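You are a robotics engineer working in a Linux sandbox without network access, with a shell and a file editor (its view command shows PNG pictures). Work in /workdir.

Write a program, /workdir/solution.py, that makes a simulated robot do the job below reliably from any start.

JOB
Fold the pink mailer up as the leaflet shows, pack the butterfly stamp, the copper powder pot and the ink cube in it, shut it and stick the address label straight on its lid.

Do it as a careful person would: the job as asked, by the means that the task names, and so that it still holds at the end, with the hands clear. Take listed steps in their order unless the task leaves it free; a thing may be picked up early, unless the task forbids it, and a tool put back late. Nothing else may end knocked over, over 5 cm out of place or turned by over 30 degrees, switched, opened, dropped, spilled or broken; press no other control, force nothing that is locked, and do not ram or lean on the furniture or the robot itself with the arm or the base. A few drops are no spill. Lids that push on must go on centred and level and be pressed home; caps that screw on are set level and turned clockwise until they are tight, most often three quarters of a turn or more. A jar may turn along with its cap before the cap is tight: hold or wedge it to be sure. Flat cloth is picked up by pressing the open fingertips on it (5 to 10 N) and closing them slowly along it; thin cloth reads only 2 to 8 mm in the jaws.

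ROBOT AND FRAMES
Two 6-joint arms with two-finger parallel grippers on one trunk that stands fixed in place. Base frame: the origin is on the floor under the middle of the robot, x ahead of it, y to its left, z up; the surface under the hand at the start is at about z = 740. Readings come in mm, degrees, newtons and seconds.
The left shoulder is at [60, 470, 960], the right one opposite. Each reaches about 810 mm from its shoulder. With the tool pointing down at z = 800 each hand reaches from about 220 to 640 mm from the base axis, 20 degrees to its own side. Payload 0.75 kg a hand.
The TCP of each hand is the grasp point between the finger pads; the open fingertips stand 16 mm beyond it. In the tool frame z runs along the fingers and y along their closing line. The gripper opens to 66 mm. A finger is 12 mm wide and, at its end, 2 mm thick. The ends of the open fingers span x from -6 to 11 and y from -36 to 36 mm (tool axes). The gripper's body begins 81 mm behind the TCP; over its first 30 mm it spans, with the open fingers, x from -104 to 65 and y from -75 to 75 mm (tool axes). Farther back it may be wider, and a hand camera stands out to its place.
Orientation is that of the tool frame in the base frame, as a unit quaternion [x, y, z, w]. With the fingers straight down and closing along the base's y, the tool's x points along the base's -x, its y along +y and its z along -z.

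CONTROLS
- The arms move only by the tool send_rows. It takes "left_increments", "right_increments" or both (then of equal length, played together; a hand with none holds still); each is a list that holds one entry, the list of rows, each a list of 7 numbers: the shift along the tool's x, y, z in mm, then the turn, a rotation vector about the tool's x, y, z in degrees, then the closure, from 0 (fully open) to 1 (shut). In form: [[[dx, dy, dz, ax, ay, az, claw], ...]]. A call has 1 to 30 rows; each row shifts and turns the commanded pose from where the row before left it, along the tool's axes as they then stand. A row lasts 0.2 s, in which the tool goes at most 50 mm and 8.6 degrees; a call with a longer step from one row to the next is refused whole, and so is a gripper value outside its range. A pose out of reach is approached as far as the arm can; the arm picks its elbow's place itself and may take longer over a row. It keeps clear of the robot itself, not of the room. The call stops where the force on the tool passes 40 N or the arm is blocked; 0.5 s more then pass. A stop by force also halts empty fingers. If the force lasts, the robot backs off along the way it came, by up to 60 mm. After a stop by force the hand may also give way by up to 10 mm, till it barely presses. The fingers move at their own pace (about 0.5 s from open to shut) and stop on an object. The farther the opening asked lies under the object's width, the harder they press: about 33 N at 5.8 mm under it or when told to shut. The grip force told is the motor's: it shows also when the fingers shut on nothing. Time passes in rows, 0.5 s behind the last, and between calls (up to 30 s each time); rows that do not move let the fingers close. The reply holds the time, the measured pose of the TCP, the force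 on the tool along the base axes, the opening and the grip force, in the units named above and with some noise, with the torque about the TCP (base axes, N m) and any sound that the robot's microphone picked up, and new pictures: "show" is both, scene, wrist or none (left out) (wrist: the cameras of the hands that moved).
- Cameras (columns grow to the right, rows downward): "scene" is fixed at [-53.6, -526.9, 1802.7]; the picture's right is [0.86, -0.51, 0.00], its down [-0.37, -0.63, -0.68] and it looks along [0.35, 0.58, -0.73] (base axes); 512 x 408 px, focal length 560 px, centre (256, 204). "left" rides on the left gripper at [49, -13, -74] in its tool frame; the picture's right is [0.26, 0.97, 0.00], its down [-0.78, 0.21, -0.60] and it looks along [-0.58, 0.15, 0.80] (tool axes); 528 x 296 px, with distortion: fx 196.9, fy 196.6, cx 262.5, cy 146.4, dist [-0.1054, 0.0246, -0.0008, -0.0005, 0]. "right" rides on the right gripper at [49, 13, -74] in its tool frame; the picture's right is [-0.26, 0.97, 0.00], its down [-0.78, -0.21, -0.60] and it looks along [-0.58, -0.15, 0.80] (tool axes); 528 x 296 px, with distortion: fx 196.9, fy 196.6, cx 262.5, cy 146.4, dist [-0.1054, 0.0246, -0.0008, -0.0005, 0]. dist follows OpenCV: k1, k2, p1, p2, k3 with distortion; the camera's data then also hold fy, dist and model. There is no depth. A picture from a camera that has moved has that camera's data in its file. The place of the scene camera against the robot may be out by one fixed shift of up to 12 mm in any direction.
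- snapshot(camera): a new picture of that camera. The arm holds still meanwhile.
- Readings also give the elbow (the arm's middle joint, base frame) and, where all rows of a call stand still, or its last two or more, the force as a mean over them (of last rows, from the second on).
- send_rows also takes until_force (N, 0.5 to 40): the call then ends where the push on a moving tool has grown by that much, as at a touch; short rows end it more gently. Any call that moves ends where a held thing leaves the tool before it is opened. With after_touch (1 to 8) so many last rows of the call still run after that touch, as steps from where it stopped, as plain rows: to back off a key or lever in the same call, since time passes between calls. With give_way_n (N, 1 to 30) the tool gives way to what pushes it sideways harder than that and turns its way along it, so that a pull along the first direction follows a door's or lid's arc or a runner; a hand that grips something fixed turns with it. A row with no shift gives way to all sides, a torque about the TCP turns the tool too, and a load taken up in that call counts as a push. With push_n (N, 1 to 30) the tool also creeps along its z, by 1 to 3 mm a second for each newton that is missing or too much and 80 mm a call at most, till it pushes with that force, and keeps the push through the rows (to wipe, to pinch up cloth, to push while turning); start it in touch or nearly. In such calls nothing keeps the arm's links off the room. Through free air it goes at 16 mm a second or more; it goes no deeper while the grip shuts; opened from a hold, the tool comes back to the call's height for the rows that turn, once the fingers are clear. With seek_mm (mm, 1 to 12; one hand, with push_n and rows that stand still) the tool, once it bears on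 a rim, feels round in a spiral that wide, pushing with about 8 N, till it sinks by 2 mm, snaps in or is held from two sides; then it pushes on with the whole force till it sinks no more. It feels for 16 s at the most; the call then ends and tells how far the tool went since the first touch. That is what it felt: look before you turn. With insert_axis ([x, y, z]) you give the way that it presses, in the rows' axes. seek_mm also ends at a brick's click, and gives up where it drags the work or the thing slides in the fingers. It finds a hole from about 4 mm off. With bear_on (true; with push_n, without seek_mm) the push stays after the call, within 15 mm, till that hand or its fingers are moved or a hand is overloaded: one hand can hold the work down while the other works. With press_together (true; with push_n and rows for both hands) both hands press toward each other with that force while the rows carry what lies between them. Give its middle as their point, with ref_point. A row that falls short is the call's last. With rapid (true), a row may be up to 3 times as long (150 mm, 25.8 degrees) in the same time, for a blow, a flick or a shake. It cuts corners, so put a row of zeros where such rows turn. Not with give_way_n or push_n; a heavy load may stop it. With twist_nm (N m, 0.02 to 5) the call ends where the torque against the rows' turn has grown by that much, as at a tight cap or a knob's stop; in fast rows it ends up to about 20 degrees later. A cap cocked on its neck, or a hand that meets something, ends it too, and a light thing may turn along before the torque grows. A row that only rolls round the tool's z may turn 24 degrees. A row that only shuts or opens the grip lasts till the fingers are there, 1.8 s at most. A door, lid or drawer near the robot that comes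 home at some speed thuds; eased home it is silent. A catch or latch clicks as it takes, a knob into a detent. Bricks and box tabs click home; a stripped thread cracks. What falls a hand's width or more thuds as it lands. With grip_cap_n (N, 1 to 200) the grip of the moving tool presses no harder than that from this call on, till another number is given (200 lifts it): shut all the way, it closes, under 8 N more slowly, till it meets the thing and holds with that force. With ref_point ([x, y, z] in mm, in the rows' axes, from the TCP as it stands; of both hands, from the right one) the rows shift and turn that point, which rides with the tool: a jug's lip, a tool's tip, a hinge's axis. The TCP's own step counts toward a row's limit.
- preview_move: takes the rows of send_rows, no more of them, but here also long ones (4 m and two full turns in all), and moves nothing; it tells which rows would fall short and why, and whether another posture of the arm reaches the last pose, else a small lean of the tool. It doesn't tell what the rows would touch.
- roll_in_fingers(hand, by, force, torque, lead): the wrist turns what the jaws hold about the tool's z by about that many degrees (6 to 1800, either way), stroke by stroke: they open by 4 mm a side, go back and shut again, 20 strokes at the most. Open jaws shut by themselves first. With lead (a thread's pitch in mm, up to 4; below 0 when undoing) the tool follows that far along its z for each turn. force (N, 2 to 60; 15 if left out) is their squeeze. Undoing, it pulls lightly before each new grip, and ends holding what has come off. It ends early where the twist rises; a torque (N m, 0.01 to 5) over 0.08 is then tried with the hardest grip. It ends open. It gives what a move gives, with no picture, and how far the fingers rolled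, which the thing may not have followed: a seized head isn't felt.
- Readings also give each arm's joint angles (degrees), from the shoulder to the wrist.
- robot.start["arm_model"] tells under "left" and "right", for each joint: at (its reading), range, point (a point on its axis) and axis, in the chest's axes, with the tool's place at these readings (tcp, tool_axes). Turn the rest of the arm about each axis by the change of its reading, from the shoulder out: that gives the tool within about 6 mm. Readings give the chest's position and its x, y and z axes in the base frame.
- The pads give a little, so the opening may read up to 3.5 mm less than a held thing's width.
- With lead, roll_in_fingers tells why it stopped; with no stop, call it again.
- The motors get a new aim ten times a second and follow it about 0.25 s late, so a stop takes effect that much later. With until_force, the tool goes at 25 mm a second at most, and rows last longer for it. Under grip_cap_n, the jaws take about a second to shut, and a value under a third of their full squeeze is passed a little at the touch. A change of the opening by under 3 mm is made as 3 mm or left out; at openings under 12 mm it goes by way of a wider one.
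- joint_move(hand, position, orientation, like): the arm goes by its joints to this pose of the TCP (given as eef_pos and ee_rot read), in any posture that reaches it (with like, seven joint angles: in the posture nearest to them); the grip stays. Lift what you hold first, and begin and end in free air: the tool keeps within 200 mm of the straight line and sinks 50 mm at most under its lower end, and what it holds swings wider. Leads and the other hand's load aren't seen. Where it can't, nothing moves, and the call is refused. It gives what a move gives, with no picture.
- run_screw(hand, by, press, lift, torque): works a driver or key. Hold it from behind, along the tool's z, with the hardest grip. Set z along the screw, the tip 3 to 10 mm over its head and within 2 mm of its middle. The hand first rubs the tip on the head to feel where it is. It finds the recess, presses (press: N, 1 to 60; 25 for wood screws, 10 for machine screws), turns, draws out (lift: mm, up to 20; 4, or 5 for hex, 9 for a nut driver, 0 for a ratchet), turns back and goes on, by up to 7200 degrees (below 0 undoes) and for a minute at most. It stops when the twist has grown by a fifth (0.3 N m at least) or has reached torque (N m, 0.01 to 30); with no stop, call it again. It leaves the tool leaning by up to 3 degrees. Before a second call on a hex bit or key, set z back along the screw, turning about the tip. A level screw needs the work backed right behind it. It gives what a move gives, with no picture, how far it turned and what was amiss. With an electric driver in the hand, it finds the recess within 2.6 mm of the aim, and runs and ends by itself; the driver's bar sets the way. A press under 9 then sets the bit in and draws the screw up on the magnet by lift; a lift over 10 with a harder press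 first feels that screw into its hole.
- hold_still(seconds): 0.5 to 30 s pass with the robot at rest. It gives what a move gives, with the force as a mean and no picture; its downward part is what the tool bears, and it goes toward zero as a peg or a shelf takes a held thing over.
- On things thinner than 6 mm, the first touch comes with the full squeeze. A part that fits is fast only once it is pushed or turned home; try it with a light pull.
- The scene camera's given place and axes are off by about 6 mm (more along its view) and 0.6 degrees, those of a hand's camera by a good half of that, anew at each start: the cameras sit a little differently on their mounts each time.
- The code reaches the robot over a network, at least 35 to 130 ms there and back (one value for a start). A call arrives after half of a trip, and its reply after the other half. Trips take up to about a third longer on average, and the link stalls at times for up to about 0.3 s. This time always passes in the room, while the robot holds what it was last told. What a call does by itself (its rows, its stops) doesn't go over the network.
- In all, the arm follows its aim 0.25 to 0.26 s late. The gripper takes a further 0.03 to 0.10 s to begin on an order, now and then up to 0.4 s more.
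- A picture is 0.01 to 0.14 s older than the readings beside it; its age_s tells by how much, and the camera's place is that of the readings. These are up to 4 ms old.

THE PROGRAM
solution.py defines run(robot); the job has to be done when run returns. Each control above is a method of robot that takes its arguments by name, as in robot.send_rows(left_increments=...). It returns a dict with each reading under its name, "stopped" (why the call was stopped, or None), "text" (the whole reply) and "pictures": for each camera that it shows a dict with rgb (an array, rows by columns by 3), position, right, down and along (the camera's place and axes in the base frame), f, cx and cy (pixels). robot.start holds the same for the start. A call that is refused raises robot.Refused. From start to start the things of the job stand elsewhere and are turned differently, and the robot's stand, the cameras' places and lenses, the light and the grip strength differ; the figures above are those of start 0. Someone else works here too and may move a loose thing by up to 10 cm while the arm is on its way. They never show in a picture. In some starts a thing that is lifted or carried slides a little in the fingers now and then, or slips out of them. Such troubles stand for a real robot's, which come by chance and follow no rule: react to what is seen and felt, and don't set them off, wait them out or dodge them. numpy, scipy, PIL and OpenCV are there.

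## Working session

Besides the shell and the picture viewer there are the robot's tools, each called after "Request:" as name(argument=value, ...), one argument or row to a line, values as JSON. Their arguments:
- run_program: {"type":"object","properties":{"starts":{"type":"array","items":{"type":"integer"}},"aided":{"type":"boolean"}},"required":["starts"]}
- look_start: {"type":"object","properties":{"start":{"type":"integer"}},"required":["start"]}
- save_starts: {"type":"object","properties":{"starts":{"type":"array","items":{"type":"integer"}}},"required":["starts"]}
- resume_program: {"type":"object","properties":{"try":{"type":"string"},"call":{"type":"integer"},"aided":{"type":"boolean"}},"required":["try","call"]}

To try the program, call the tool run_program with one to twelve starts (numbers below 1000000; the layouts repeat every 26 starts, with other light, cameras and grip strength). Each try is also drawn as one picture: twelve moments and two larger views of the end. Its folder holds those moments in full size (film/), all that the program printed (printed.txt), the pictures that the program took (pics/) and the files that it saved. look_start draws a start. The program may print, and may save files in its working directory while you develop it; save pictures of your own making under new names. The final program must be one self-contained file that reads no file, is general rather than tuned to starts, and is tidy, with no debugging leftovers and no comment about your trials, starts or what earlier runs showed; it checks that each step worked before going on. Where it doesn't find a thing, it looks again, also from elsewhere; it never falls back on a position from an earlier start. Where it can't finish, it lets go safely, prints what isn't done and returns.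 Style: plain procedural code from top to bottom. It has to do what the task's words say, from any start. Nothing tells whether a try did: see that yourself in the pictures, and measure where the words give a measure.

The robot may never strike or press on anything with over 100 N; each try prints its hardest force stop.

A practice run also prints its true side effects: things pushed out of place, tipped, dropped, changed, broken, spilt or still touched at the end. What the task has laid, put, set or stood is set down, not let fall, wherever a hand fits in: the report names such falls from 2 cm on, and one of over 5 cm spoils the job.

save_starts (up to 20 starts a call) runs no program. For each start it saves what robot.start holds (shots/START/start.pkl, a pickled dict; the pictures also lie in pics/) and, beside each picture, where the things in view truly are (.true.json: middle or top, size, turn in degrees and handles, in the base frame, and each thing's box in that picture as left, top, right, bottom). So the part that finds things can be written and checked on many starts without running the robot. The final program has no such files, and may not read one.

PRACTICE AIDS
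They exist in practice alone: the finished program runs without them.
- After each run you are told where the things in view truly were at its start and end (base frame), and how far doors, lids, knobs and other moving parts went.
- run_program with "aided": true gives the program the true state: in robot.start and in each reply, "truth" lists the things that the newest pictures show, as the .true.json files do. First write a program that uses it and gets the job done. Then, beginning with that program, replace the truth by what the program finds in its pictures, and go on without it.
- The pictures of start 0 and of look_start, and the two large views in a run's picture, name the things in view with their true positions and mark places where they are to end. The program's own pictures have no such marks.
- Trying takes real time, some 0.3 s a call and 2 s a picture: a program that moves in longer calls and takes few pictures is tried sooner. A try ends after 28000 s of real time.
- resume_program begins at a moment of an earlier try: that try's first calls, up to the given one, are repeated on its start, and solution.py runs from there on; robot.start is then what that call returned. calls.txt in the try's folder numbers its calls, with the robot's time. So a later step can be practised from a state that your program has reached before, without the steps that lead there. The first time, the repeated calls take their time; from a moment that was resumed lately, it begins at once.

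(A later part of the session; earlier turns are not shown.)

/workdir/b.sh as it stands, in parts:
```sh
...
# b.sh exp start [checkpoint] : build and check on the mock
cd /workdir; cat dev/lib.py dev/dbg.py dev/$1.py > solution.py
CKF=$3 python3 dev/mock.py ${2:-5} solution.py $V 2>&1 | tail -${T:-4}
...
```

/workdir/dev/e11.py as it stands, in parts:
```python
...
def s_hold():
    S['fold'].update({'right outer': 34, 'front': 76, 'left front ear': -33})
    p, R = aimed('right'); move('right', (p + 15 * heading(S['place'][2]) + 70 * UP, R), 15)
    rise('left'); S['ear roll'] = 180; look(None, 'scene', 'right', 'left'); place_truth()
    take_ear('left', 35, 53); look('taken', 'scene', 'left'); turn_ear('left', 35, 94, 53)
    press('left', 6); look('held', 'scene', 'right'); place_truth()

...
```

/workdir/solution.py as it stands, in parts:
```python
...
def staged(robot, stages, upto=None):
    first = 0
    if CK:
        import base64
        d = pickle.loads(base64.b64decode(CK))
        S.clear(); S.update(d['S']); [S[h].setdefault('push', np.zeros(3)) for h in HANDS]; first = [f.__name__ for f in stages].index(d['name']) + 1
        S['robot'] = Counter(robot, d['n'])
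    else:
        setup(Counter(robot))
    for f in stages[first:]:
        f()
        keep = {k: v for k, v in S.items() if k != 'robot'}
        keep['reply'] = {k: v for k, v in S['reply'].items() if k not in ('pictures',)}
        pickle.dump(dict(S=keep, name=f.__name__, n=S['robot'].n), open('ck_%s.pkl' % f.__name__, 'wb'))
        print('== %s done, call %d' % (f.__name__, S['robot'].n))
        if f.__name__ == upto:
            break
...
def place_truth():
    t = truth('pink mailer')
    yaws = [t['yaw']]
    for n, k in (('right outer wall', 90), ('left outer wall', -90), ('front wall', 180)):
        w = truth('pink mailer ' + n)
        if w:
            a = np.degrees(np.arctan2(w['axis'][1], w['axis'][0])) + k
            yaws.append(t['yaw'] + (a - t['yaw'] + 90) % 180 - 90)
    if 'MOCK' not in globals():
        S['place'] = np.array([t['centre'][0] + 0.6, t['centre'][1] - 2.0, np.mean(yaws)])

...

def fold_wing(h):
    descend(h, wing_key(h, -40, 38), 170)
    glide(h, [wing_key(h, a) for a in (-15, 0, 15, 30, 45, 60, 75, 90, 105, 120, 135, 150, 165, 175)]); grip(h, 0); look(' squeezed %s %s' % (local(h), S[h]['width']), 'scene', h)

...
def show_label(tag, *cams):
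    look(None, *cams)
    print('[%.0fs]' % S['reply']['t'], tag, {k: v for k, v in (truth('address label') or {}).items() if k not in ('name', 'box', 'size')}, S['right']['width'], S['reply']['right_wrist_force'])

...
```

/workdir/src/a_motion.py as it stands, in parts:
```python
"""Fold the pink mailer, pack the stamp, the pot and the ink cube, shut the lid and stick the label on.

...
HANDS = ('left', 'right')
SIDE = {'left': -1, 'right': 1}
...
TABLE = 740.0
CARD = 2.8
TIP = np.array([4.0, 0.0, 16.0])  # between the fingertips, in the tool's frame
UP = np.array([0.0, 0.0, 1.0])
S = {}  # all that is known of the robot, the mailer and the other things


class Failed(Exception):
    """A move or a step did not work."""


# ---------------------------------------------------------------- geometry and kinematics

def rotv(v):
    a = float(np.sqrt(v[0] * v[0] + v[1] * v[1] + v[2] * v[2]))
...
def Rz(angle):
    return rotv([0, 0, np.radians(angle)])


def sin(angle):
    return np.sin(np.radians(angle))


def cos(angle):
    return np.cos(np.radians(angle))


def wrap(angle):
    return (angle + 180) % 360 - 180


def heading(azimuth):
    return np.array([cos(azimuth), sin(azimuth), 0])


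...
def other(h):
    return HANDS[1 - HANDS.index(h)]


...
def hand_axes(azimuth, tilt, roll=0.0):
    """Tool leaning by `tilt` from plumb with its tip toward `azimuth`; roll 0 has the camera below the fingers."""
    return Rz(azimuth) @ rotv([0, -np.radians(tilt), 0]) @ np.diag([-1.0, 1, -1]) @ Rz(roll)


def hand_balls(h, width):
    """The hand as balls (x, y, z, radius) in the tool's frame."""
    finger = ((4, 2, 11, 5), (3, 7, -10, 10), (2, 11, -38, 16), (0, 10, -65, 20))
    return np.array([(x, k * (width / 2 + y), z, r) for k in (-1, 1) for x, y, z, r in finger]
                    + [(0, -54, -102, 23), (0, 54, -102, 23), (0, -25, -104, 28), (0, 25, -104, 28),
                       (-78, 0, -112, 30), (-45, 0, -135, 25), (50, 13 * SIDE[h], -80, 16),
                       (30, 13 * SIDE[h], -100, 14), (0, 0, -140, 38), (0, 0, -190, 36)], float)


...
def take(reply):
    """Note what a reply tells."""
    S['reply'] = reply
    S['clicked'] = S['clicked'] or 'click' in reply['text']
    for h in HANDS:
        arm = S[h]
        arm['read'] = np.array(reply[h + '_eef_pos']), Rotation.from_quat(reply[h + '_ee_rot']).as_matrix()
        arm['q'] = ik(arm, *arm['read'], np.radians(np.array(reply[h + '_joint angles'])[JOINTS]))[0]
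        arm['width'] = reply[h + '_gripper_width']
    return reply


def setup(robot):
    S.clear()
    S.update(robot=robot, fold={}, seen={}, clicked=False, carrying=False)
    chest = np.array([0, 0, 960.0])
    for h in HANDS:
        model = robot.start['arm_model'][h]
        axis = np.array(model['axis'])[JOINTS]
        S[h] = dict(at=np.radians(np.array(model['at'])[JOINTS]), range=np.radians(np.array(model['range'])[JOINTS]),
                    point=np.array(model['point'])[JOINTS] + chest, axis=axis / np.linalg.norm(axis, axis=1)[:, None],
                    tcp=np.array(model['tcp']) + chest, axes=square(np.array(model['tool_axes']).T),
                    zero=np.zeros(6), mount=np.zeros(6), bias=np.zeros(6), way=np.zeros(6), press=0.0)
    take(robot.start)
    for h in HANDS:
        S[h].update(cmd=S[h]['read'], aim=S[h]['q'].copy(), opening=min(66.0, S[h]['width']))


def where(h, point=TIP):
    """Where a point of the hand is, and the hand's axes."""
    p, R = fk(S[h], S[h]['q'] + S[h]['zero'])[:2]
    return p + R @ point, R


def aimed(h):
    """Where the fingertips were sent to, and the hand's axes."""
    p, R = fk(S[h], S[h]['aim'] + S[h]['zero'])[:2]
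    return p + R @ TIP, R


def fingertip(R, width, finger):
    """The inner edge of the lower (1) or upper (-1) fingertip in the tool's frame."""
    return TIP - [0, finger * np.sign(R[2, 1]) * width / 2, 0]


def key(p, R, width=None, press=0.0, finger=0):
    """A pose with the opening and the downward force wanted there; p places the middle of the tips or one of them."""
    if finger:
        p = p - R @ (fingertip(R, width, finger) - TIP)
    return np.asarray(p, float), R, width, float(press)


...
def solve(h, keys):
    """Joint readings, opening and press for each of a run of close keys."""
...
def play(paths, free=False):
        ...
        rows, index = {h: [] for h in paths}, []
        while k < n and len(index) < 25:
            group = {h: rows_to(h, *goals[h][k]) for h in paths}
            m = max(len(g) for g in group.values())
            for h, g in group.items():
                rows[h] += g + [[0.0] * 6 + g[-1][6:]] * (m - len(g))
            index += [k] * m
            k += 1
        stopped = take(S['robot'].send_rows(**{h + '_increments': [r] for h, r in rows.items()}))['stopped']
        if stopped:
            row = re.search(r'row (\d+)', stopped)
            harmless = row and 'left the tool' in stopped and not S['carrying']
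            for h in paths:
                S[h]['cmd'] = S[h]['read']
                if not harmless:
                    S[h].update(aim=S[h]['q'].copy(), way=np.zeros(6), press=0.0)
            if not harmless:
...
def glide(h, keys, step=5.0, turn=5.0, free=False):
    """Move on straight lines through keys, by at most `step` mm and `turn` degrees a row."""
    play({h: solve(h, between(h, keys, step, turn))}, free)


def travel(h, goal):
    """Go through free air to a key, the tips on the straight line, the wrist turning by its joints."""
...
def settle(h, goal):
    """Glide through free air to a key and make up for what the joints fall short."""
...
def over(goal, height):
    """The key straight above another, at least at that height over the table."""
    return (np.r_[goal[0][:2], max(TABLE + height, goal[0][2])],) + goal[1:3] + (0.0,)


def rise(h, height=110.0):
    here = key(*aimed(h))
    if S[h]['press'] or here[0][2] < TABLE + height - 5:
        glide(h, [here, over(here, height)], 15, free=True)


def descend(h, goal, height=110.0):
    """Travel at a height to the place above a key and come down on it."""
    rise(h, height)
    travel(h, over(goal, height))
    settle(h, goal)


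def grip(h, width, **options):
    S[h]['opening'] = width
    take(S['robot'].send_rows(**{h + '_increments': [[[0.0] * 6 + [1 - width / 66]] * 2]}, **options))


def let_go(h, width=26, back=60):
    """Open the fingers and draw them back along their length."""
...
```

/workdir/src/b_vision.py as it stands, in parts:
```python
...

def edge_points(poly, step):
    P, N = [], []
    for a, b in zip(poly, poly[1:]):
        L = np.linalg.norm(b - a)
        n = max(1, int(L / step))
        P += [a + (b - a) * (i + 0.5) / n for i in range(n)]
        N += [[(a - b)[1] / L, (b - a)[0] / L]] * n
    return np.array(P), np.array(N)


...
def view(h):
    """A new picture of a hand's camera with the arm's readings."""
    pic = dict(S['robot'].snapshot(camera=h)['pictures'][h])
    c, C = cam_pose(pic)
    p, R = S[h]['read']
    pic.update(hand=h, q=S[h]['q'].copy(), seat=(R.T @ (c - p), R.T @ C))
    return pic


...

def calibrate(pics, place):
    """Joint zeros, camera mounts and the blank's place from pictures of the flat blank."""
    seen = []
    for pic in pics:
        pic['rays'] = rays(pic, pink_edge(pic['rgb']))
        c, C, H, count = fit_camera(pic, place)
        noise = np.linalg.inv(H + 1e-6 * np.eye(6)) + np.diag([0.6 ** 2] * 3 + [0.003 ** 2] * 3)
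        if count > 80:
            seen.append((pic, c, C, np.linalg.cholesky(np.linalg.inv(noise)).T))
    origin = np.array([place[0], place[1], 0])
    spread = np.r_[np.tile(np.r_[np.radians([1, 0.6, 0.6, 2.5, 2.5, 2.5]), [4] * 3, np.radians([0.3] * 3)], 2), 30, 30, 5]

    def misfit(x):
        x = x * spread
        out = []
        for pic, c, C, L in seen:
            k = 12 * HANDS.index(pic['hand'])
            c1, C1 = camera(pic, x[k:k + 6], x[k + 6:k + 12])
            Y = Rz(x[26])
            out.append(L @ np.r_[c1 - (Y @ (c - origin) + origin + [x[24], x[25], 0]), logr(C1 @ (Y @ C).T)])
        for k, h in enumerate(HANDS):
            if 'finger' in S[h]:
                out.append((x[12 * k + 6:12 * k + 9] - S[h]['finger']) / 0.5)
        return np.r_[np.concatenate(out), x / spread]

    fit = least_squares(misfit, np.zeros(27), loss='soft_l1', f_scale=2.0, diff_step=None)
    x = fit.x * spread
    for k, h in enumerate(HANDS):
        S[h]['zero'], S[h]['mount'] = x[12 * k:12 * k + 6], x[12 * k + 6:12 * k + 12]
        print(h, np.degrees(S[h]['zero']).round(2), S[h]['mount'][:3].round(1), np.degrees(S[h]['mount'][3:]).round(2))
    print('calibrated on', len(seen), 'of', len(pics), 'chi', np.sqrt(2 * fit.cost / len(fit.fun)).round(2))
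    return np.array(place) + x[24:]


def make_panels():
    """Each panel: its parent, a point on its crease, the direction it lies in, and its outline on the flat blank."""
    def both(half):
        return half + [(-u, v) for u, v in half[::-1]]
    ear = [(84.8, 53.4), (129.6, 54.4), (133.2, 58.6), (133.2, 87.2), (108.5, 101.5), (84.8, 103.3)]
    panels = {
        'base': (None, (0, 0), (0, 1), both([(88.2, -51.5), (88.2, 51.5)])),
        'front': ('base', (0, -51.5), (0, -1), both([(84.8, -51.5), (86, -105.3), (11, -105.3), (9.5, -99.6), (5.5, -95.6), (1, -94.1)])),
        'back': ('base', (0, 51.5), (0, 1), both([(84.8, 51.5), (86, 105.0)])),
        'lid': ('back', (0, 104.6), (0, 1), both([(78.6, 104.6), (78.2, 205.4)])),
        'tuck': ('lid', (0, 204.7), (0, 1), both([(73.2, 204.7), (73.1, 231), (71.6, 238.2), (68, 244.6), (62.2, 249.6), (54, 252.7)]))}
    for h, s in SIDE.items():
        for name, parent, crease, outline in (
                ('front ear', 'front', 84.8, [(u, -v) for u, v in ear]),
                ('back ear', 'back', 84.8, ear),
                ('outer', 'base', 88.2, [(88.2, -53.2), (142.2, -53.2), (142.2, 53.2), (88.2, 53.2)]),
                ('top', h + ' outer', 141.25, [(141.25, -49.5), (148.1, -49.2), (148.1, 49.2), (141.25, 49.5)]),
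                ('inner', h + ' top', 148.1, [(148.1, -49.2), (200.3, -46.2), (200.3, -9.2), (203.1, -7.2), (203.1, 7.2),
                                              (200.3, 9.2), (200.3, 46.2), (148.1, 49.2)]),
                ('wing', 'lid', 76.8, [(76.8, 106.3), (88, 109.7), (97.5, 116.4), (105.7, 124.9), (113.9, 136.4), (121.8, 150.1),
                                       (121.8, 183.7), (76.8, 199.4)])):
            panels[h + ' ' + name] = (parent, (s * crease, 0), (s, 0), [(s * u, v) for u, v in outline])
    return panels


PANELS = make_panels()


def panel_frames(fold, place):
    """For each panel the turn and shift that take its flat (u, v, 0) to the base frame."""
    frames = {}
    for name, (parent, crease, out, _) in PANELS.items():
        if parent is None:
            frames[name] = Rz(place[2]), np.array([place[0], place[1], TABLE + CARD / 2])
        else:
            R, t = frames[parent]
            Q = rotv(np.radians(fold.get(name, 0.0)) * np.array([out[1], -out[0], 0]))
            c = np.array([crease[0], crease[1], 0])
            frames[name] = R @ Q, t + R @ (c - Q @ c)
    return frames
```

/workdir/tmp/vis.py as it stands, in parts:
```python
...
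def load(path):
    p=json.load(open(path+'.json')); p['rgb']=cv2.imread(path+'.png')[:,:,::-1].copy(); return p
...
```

View /workdir/tmp/m.png

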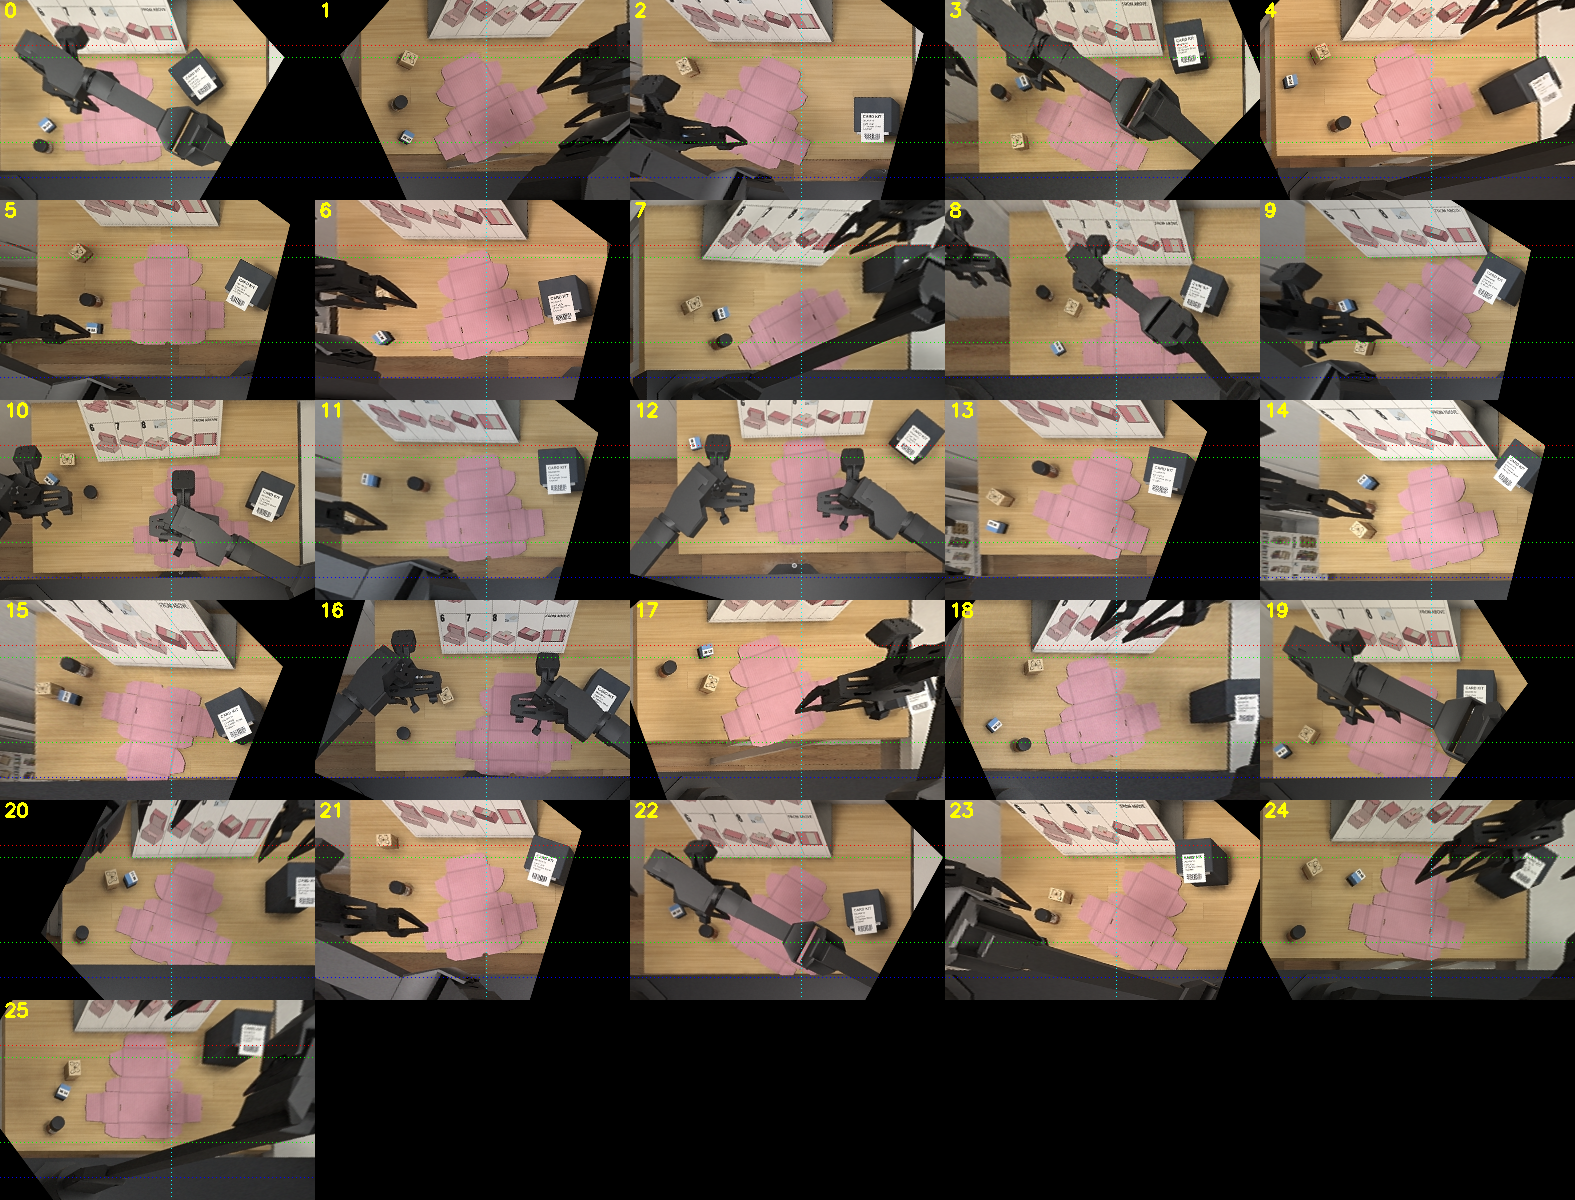

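```bash
cd /workdir && cat > src/c_job.py <<'E'
# ---------------------------------------------------------------- poses about the mailer

def at(u, v, z=0.0):
    """A point given in the mailer's frame, with z counted from the table."""
    return np.r_[S['place'][:2], TABLE] + Rz(S['place'][2]) @ [u, v, z]


def lean(azimuth, tilt, roll=0.0):
    """Hand axes with the azimuth counted from the mailer's u."""
    return hand_axes(S['place'][2] + azimuth, tilt, roll)


def pitched(R, angle):
    """Hand axes turned about the mailer's u, the tips toward the lid."""
    return rotv(np.radians(angle) * heading(S['place'][2])) @ R


def sideways(h, tilt=30, pitch=0, roll=None):
    """Hand axes that lean in from the hand's own side, by default with the camera toward the robot."""
    return pitched(lean(90 + 90 * SIDE[h], tilt, 90 * SIDE[h] if roll is None else roll), pitch)


def facing(h, tilt=0):
    return sideways(h, tilt, 19 - tilt / 6)


def side_arc(h, crease, v, angle, radius, ahead=0.0):
    """Point on the arc of a flap that folds in from the hand's side."""
    return at(SIDE[h] * (crease + radius * cos(angle) - ahead), v, radius * sin(angle))


def front_arc(u, angle, radius, ahead=0.0):
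    return at(u, -51.5 - radius * cos(angle) + ahead, radius * sin(angle))


def ear_key(h, wall, width=None, press=0):
    """A grip on the standing back ear when the back wall is at that angle."""
    offset, roll = (28, 0) if h == 'left' else (46, 180)
    p = at(SIDE[h] * 84.8, 51.5 + 26 * cos(wall) - 20 * sin(wall), 1.4 + 26 * sin(wall) + 20 * cos(wall))
    return key(p, lean(90, wall - offset, roll), width, press)


def under_key(v, z, tilt, width=66):
    """The right hand's lower finger under the front wall."""
    return key(at(22, v, z), lean(105, tilt, -90), width, finger=1)


def sweep_key(h, angle, z=16):
    """Shut fingertips on the circle of a front ear."""
    R = sideways(h, np.interp(angle, (20, 80), (8, 24)), np.interp(angle, (20, 90, 150), (22, 0, -12)))
    return key(at(SIDE[h] * (84.8 + 33 * cos(angle)), -51.5 + 33 * sin(angle), z), R, 0)


def curl_key(h, u, z, tilt, width, v=-14):
    """The leading finger of the hand that rolls a side wall over."""
    return key(at(SIDE[h] * u, v, z), facing(h, tilt), width, finger=-1)


def wall_key(h, width=None, press=0):
    return key(at(SIDE[h] * 85, -14, 26), facing(h), width, press)


def wing_key(h, angle, radius=30):
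    """Fingers that carry a wing of the upright lid round while the rear one stays behind the lid."""
    u, v = 76.8 + radius * cos(angle) + 5 * sin(angle), LID - radius * sin(angle)
    width = max(0, LID + 4 - v)
    return key(at(SIDE[h] * u, v + width / 2, 114), sideways(h, 50 if h == 'left' else 35, roll=180), width)


def tuck_key(angle, radius=36):
    """Shut fingertips on the back of the tuck flap of the upright lid."""
    p = at(0, LID - radius * sin(angle) + 3 * cos(angle), 154.6 + radius * cos(angle) + 4 * sin(angle))
    return key(p, sideways('right', 35, roll=180), 0)


def on_lid(lid, radius):
    """(v, z) of a point on the outside of the lid."""
    return np.array([52.4 - radius * sin(lid) + 1.4 * cos(lid), 54.5 + radius * cos(lid) + 1.4 * sin(lid)])


def on_tuck(lid, tuck, depth):
    a = lid + tuck
    return np.array([52.4 - 100.1 * sin(lid) - depth * sin(a) + 1.4 * cos(a), 54.5 + 100.1 * cos(lid) + depth * cos(a) + 1.4 * sin(a)])


def lid_key(lid):
    return key(at(0, *on_lid(lid, 86)), sideways('right', np.interp(lid, (0, 60), (35, 15)), np.interp(lid, (0, 70), (0, 28)), 0), 0)


def vee_key(front, back, lead=(0, 0), press=0):
    """The right hand's two fingertips at two points (v, z) in the mailer's middle plane."""
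    d = back - front
    v, z = (front + back) / 2 + lead
    return key(at(0, v, z + 1.5), sideways('right', 15, np.degrees(np.arctan2(d[1], d[0])), 0), np.linalg.norm(d), press)


def item_key(name, foot, azimuth, width=None):
    """A grip on a thing whose foot is at that point."""
    item = ITEMS[name]
    return key(foot + item['ahead'] * heading(azimuth) + item['grip'] * UP, hand_axes(azimuth, item['pitch']), width)


def packed_key(name, width=None):
    return item_key(name, at(*ITEMS[name]['goal'], CARD), S['place'][2] + 90, width)


def lay_key(angle, radius, width=0, back=0):
    """The right hand with the label's near end, its far end on the lid."""
    R = lean(90, np.interp(angle, (5, 52), (58, S['label tilt'])), 90)
    return key(at(LABEL_U, 49 - radius * cos(angle) - back, 55.5 + radius * sin(angle)), R, width, finger=1 if width else 0)


def drag_keys(middle, swing, z=CARD, press=0):
    """Both hands' tips on the flat blank, on either side of a point."""
    return {h: key(np.r_[middle, TABLE + z] + 70 * heading(swing - 90 * SIDE[h]), hand_axes(60 * SIDE[h], 30, 90 * SIDE[h]), 0, press)
            for h in HANDS}


# ---------------------------------------------------------------- room to work

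def needs(stage):
    """The most demanding keys of a stage, and the angles at which the card then stands."""
    if stage in HANDS:
        h, o, s = stage, other(stage), SIDE[stage]
        return [(o, key(at(-s * 34, 42), sideways(o, 20), 0)), (h, key(at(s * 210, -18), sideways(h, 8), 66, finger=1)),
                (h, key(at(s * 142, 74), sideways(h, 8), 66, finger=1)), (h, key(at(s * 51, 74), sideways(h, 25), 30, finger=1))], {}
    if stage == 'back':
        return [('left', ear_key('left', 0, 33))], {}
    if stage == 'front':
        return [('left', ear_key('left', 90, 0)), ('left', ear_key('left', 20, 33)), ('right', under_key(-106, 10, 26)),
                ('right', under_key(-78, 8, 34)), ('right', key(at(14, -108, 20), sideways('right'), 0)),
                ('left', key(at(-10, 33), sideways('left', 30, 9), 0))], {'back': 30}
    if stage in ('left ear', 'right ear'):
        h = stage.split()[0]
        return [(h, sweep_key(h, a)) for a in (-45, 0, 90, 162)] + [(other(h), key(at(0, 0), sideways(other(h), 28), 0))], {'back': 40}
    if stage in ('left side', 'right side'):
        h = stage.split()[0]
        hold = [('right', ear_key('right', a, 33)) for a in (40, 95)] if h == 'left' else [('left', wall_key('left', 0))]
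        return hold + [(h, key(at(SIDE[h] * 206, -20, 8), facing(h, 30), 66, finger=1)), (h, curl_key(h, 176, 52, 34, 14)),
                       (h, wall_key(h, 0))], {'back': 90, 'left outer': 90 * (h == 'right')}
    lid = [tuck_key(-35, 42), lid_key(-12), lid_key(80), lay_key(52, 74), lay_key(4, 72, 16, 24)]
    return ([('left', packed_key(name, 50)) for name in ITEMS] + [(h, wing_key(h, -40, 38)) for h in HANDS]
            + [('left', wall_key('left', 0))] + [('right', k) for k in lid]), {'back': 90, 'left outer': 90, 'right outer': 90}


def gap(P, names):
    """How far points stay from the things of those names."""
    least = np.full(P.shape[:-1], 99.0)
    for name in names:
        top, yaw = S['seen'][name]
        for middle, half in FEEDER if name == LABEL else [(-ITEMS[name]['size'] * UP / 2, ITEMS[name]['size'] / 2)]:
            Q = np.abs((P - top) @ Rz(yaw) - middle) - half
            least = np.minimum(least, np.linalg.norm(np.maximum(Q, 0), axis=-1) + np.minimum(Q.max(-1), 0))
    return least


def balls_at(h, goal):
    p, R, width, _ = goal
    balls = hand_balls(h, width)
    return p + (balls[:, :3] - TIP) @ R.T, balls[:, 3]


def hand_room(h, goal, names, shifts=np.zeros((1, 3))):
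    """For each shift of a key, what is left of the arm's reach and of the gaps to the robot's stand and the things."""
    P, r = balls_at(h, goal)
    P = P + shifts[:, None]
    reach = 585 - np.linalg.norm(goal[0] - 216 * goal[1][:, 2] + shifts - S[h]['point'][1], axis=1)
    stand = np.hypot(np.maximum(P[..., 0] - 180, 0), np.maximum(P[..., 2] - 833, 0)) - 10
    return np.minimum(reach, (np.minimum(stand, gap(P, names)) - r).min(1))


def card_points(fold, place):
    frames = panel_frames(fold, place)
    return np.vstack([PANEL_EDGE[name][::6] @ R.T + t for name, (R, t) in frames.items()])


def best_shift(keys, card, names, middle, flat):
    """The shift that brings a point of the mailer to where keys and card have most room, and that room."""
    XY = np.mgrid[280:445:5.0, -100:205:5.0].reshape(2, -1).T
    shifts = np.vstack([np.zeros(3), np.c_[XY - middle[:2], np.zeros(len(XY))]])
    room = np.min([hand_room(h, k, names, shifts) for h, k in keys] + [gap(card + shifts[:, None], names).min(1)], axis=0)
    high = np.vstack([balls_at(h, k)[0] + np.outer(balls_at(h, k)[1], [1, 0, 0]) for h, k in keys] + [card] * flat)
    leaflet = S['far'] + 10 - (high[:, 0] - 0.6 * (high[:, 2] - TABLE)).max() - shifts[:, 0]
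    support = middle[0] + shifts[:, 0] - min(S['near'] + 100, 365) + 10
    room = np.min([room, leaflet, support], axis=0)
    i = np.argmax(np.minimum(room, 18) - 0.05 * np.linalg.norm(shifts, axis=1) - 3 * shifts.any(1))
    return shifts[i], room[i]


def best_place(stage, names=None):
    """The shift of the mailer that suits a stage, and the room that it leaves."""
    keys, fold = needs(stage)
    return best_shift(keys, card_points(fold, S['place']), S['seen'] if names is None else names, at(0, 0), not fold)


def make_room(h, stage):
    """Drag the mailer with the hand that holds it to the place for a stage."""
    shift = best_place(stage)[0]
    if shift.any():
        p, R = aimed(h)
        press = S[h]['press']
        lag = 0.35 * press * shift / np.linalg.norm(shift)
        glide(h, [key(p + shift + lag, R, None, press), key(p + shift, R, None, press)], 4)
        S['place'][:2] += shift[:2]


# ---------------------------------------------------------------- looking and holding

def park(h):
    rise(h, 200)
    travel(h, key([300, -SIDE[h] * 400, 950], hand_axes(SIDE[h] * 20, 0), 66))


def aside(h):
    """Take a hand to its place beside the mailer, from where its camera sees it."""
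    rise(h, 90)
    travel(h, key(at(SIDE[h] * 170, -40, 140), sideways(h, 25, 14), 66))


def look(*creases):
    """Measure the mailer anew, the free hands standing aside; the creases named may have moved far."""
    for h in HANDS:
        if not S[h]['press'] and np.linalg.norm(aimed(h)[0] - at(SIDE[h] * 170, -40, 140)) > 40:
            aside(h)
    locate(creases)


def pin(h, u, v, R, force=17, height=12):
    """Hold the base down with the shut fingertips."""
    descend(h, key(at(u, v, height), R, 0), height + 2 if S[h]['press'] else 110)
    glide(h, [key(at(u, v, CARD), R), key(at(u, v, CARD), R, 0, force)], 3)


def pinch(h, goal, press, height=110):
    """Take a panel between the fingers and bear down on it."""
    descend(h, goal, height)
    grip(h, 0)
    if S[h]['width'] < 0.8:
        raise Failed('there is no card between the %s fingers' % h)
    glide(h, [key(*goal[:2], 0, press)], 3)


def clear_hands():
    """Let go of the card and lift both hands."""
    for h in HANDS:
        try:
            if S[h]['press']:
                glide(h, [key(*aimed(h))])
            if S[h]['opening'] < S[h]['width'] - 0.8:
                grip(h, min(66, S[h]['width'] + 16), grip_cap_n=200)
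            rise(h, max(110, aimed(h)[0][2] - TABLE + 50))
        except Failed:
            continue
    S['carrying'] = False


def attempt(what, act, *args, tries=3):
    """Repeat a step until it reports that it has worked."""
    for _ in range(tries):
        try:
            if act(*args):
                return
        except Failed as trouble:
            print('Trouble while trying to %s: %s' % (what, trouble))
            clear_hands()
            if 'far' in S:
                look(*PANELS)
    raise Failed('could not ' + what)


# ---------------------------------------------------------------- getting ready

def survey():
    """Find the blank and the other things, and calibrate both arms on pictures of the blank from many sides."""
    for h in HANDS:
        park(h)
    if not overview():
        return False
    pics, middle = [], at(0, 60)
    for h in HANDS:
        d = middle - S[h]['point'][1]
        azimuth = np.degrees(np.arctan2(d[1], d[0]))
        for back, height, swing, tilt, roll in ((120, 130, -10, 20, 45), (60, 150, 0, 15, 0), (110, 100, 15, 35, -60),
                                                (40, 120, 0, 30, -130), (20, 130, -5, 35, 60), (60, 130, 0, 25, 110)):
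            for k in range(30):
                goal = key(middle - (back + 4 * k) * heading(azimuth) + height * UP,
                           hand_axes(azimuth + SIDE[h] * swing, tilt + k, SIDE[h] * roll), 66)
                if np.linalg.norm(goal[0] - 216 * goal[1][:, 2] - S[h]['point'][1]) < 560:
                    break
            travel(h, goal)
            pics.append(view(h))
        park(h)
    if not calibrate(pics):
        return False
    x = card_points({}, S['place'])[:, 0]
    S.update(near=x.min(), far=max(x.max(), 560))
    return all(search(name) for name in list(ITEMS) + [LABEL])


def grasps(name, top, yaw):
    """Azimuths from which the left hand can take a thing at that place, the best first, with the room that each leaves."""
    d = top - S['left']['point'][1]
    outward = np.degrees(np.arctan2(d[1], d[0]))
    azimuths = outward + np.arange(-90, 91, 15) if name == POT else yaw + np.arange(4) * 90
    rest = [n for n in S['seen'] if n != name]
    options = [(a, hand_room('left', item_key(name, np.r_[top[:2], TABLE], a, 66), rest)[0]) for a in azimuths]
    return sorted(options, key=lambda o: 0.1 * abs(wrap(o[0] - outward)) - min(o[1], 10) + 50 * (abs(wrap(o[0] - outward)) > 100))


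def pick_up(name):
    """Take a thing from the table with the left hand and tell from which azimuth."""
    h = 'left'
    for _ in range(4):
        top, yaw = S['seen'][name]
        azimuth = grasps(name, top, yaw)[0][0]
        descend(h, over(item_key(name, np.r_[top[:2], TABLE], azimuth, 66), 62), 100)
        if not spot(name, h):
            if not search(name):
                break
        elif np.linalg.norm(S['seen'][name][0] - top) < 12:
            top, seen_yaw = S['seen'][name]
            azimuth += 0 if name == POT else (seen_yaw - azimuth + 45) % 90 - 45
            goal = item_key(name, np.r_[top[:2], TABLE], azimuth, 66)
            settle(h, over(goal, 45))
            settle(h, goal)
            grip(h, 0, grip_cap_n=20)
            if not 28 < S[h]['width'] < 54:
                raise Failed('the %s is not in the fingers' % name)
            S['carrying'] = True
            return azimuth
    raise Failed('the %s is not to be found' % name)


def set_down(goal):
    """Lower the thing in the left hand until it stands, let go and lift the hand."""
    h = 'left'
    p, R = goal[:2]
    if S[h]['width'] < 28:
        raise Failed('the thing has slipped out of the fingers')
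    settle(h, key(p + 10 * UP, R))
    glide(h, [key(p, R), key(p, R, None, 2)], 3)
    S['carrying'] = False
    grip(h, S[h]['width'] + 9, grip_cap_n=200)
    rise(h, 75)


def working_area():
    """Balls (centres, radii) that the hands and the card will fill while the mailer is folded."""
    start = S['place'].copy()
    S['place'] = np.r_[at(0, 50)[:2] - [50, 0], -90]
    P, r = [card_points({}, start)], []
    for stage in STAGES:
        shift, room = best_place(stage)
        bare, most = best_place(stage, [LABEL])
        S['place'][:2] += (shift if room > min(most, 10) - 3 else bare)[:2]
        keys, fold = needs(stage)
        P.append(card_points(fold, S['place']))
        r += [balls_at(h, k) for h, k in keys]
    S['place'] = start
    P = np.vstack(P)
    return np.vstack([P] + [b[0] for b in r]), np.concatenate([np.zeros(len(P))] + [b[1] for b in r])


def clear_space():
    """Move the things that lie in the way of the folding farther off."""
    P, r = working_area()
    for name, item in ITEMS.items():
        if (gap(P, [name]) - r).min() > 6:
            continue
        tops = np.array([S['seen'][n][0] for n in ITEMS])
        spots = np.mgrid[S['near'] + 75:S['far'] + 30:10, 100:tops[:, 1].max() + 25:10].reshape(2, -1).T
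        rest = tops[[n != name for n in ITEMS], :2]
        low = P[:, 2] - r < TABLE + 45
        room = np.minimum((np.linalg.norm(spots[:, None] - P[low, :2], axis=2) - r[low]).min(1) - 32,
                          np.linalg.norm(spots[:, None] - rest, axis=2).min(1) - 65)
        foot = np.r_[spots[np.argmax(np.minimum(room, 25) - 0.02 * np.linalg.norm(spots - S['seen'][name][0][:2], axis=1))], TABLE]
        turned = S['seen'][name][1] - pick_up(name)
        azimuth = max(np.arange(-90, 31, 15), key=lambda a: min(15, hand_room('left', item_key(name, foot, a, 56), set(S['seen']) - {name})[0])
                      - 0.05 * abs(a + 25))
        goal = item_key(name, foot, azimuth)
        descend('left', over(goal, 70), 70)
        set_down(goal)
        S['seen'][name] = foot + item['size'] * UP, azimuth + turned
        if not spot(name, 'left'):
            return False
    return True


def turn_blank():
    """Slide the flat blank round under both hands' fingertips until its lid points away from the robot."""
    look()
    x, y, yaw = S['place']
    whole = wrap(-90 - yaw)
    if abs(whole) < 4 and best_place('left')[1] > 0 and np.linalg.norm(best_place('left')[0]) < 50:
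        return True
    turn, middle = np.clip(whole, -60, 60), at(0, 50)

    def turned(angle):
        return np.r_[middle[:2] - 50 * heading(yaw + angle + 90)[:2], yaw + angle]

    card = np.vstack([card_points({}, turned(a)) for a in np.linspace(0, turn, 2 + int(abs(turn) / 15))])
    keys = [item for a in (-turn / 2, turn / 2) for item in drag_keys(middle[:2], a).items()]
    free = best_shift(keys, card, S['seen'], middle, True)[0][:2]
    S['place'] = turned(turn) + np.r_[free, 0]
    final = best_place('left')[0][:2] if turn == whole else np.zeros(2)
    way = [(np.zeros(2), -turn / 2), (free, -turn / 2), (free, turn / 2 + 3 * np.sign(turn)), (free + final, turn / 2)]
    for h, k in drag_keys(middle[:2], -turn / 2, 12).items():
        descend(h, k)
    rows = [drag_keys(middle[:2], -turn / 2, z, press) for z, press in ((9, 0), (6, 0), (CARD, 0), (CARD, 3), (CARD, 6), (CARD, 9))]
    for (p0, a0), (p1, a1) in zip(way, way[1:]):
        n = int(max(np.linalg.norm(p1 - p0) / 5, abs(a1 - a0) / 3)) + 1
        rows += [drag_keys(middle[:2] + p0 + f * (p1 - p0), a0 + f * (a1 - a0), CARD, 9) for f in np.arange(1, n + 1) / n]
    rows += [drag_keys(middle[:2] + free + final, turn / 2, z, press) for z, press in ((CARD, 5), (CARD, 0), (10, 0), (25, 0))]
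    play({h: solve(h, [row[h] for row in rows]) for h in HANDS})
    S['place'][:2] += final
    return False


# ---------------------------------------------------------------- folding the tray

def lift_edge(h, crease, v, length):
    """Raise a flat side flap by the friction of a finger pressed against its edge."""
    R = sideways(h, 8)

    def edge(angle, radius, ahead=0, z=0):
        return key(side_arc(h, crease, v, angle, radius, ahead) + z * UP, R, 66, finger=1)

    descend(h, edge(0, length + 6, z=8))
    glide(h, [edge(0, length + 6, z=-2.5), edge(0, length, z=-2), edge(0, length, 12)], 2)
    glide(h, [edge(a, length, 12) for a in range(5, 56, 5)], 3)
    glide(h, [edge(50, length + 14), edge(25, length + 12), edge(8, length + 8)])


def fold_back_ear(h):
    """Lift a back ear and fold it flat over, so that it springs back to upright."""
    o, name = other(h), h + ' back ear'

    def push(angle, radius, tilt, width, ahead=0, z=0):
        return key(side_arc(h, 84.8, 74, angle, radius, ahead) + z * UP, sideways(h, tilt), width, finger=1)

    pin(o, -SIDE[h] * 34, 42, sideways(o, 20))
    make_room(o, h)
    look()
    if S['fold'][name] < 18:
        lift_edge(h, 84.8, 74, 48.4)
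    else:
        descend(h, push(8, 56.4, 8, 66))
    glide(h, [push(a, 48.4, 8, 66 - 36 * (a - 25) / 65, 4, -min(14, 48.4 * sin(a) - 6)) for a in np.linspace(25, 90, 9)]
          + [push(a, 34, 8 + 17 * (a - 90) / 90, 30, z=2) for a in np.linspace(105, 180, 8)], 6)
    glide(h, [push(a, 34 + (180 - a) / 4, 25, 30) for a in np.linspace(165, 90, 6)], 8)
    S['fold'][name] = 91
    look(name)
    return S['fold'][name] > 78


def lift_inner_wall(h):
    """Break the crease of an inner wall, so that a finger can get under the side later."""
    o, name = other(h), h + ' inner'
    pin(o, -SIDE[h] * 36, -18, sideways(o, 20))
    look()
    lift_edge(h, 148.1, -18, 52.2)
    S['fold'][name] = 24
    look(name)
    return S['fold'][name] + S['fold'][h + ' top'] + S['fold'][h + ' outer'] > 14


def turn_ear(h, wall, press):
    """Swing the back wall to an angle by the ear that the hand holds."""
    glide(h, [ear_key(h, a, 0, press) for a in np.linspace(S['fold']['back'], wall, 6)[1:]], 4, 4)
    S['fold']['back'] = wall


def start_front_wall():
    """Rock the base up by the back wall, get a finger under the front wall and give that its first fold."""
    h = 'right'
    if S['fold']['back'] < 20:
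        pin('left', -36, 20, sideways('left', 20), 10)
        make_room('left', 'back')
    rise('left')
    look()
    pinch('left', ear_key('left', S['fold']['back'], 33), 3)
    turn_ear('left', 45, 6)
    make_room('left', 'front')
    turn_ear('left', 90, 9)
    turn_ear('left', 21, 4)
    S['fold'].update(back=37, base=16)
    look('base', 'back')
    descend(h, under_key(-112, 45, 20, 56))
    glide(h, [under_key(-106, 10, 26), under_key(-78, 8, 34)], 8)
    let_go('left')
    pin('left', -10, 0, sideways('left', 33), 20, 45)
    keys = [key(front_arc(22, a, min(42, 28 + a / 5)) + 2 * UP, lean(105 + a / 4, 38 - a / 8, -90), 66 - a / 3, finger=1)
            for a in np.linspace(30, 102, 6)]
    glide(h, keys, 6)
    glide(h, [key(front_arc(22, a, r), keys[-1][1], 40, finger=1) for a, r in ((60, 46), (42, 56), (42, 70))], 8)
    S['fold'].update(base=0, front=42)
    look('front', 'back')
    return S['fold']['front'] > 28


def fold_front_wall():
    """Fold the front wall flat onto the base, so that it springs back to upright."""
    h = 'right'
    R = sideways(h)
    pin('left', -10, 33, sideways('left', 30, 9), 20)
    make_room('left', 'front')
    look()
    descend(h, key(at(14, -108, 20), R, 0))
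    glide(h, [key(front_arc(14, a, 54, -7) - 14 * UP, R) for a in (42, 55, 70, 85)]
          + [key(front_arc(14, a, 44, -4) + 2 * UP, R) for a in np.linspace(100, 180, 7)])
    glide(h, [key(aimed(h)[0], R, 0, 8)], 3)
    glide(h, [key(front_arc(14, a, 44 + (180 - a) / 4), R) for a in np.linspace(165, 90, 6)], 8)
    S['fold'].update({'front': 87, 'left front ear': -30, 'right front ear': -30})
    look('front', 'left front ear', 'right front ear')
    return S['fold']['front'] > 76


def fold_front_ear(h):
    """Sweep a front ear round against the wall, which the other hand keeps leaning out a little."""
    s, o, name = SIDE[h], other(h), h + ' front ear'
    pin(o, 0, -29, sideways(o, 28))
    make_room(o, h + ' ear')
    glide(o, [key(aimed(o)[0], sideways(o, 28, 5), 0, S[o]['press'])], 3, 3)
    look('front')
    R = sweep_key(h, 0)[1]
    descend(h, key(at(s * 108, -106, 70), R, 0), 100)
    glide(h, [key(at(s * 108, -96, 16), R)], 15, free=True)
    glide(h, [sweep_key(h, a) for a in np.r_[-40:36:15, 50:163:16]])
    glide(h, [sweep_key(h, 135, 20), sweep_key(h, 110, 45), sweep_key(h, 90, 80)], 8)
    S['fold'][name] = 85
    look(name, 'front')
    return S['fold'][name] > 72


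def right_front_wall():
    """Nudge the front wall upright."""
    h = 'left'
    R = sideways(h, 24, 15)
    pin('right', 5, 5, sideways('right', 28))
    look()
    descend(h, key(at(-45, -80, 44), R, 0))
    glide(h, [key(at(-45, -54, 44), R)], 3)
    glide(h, [key(at(-45, -72, 48), R), key(at(-50, -72, 100), R)], 10)
    S['fold']['front'] = 88
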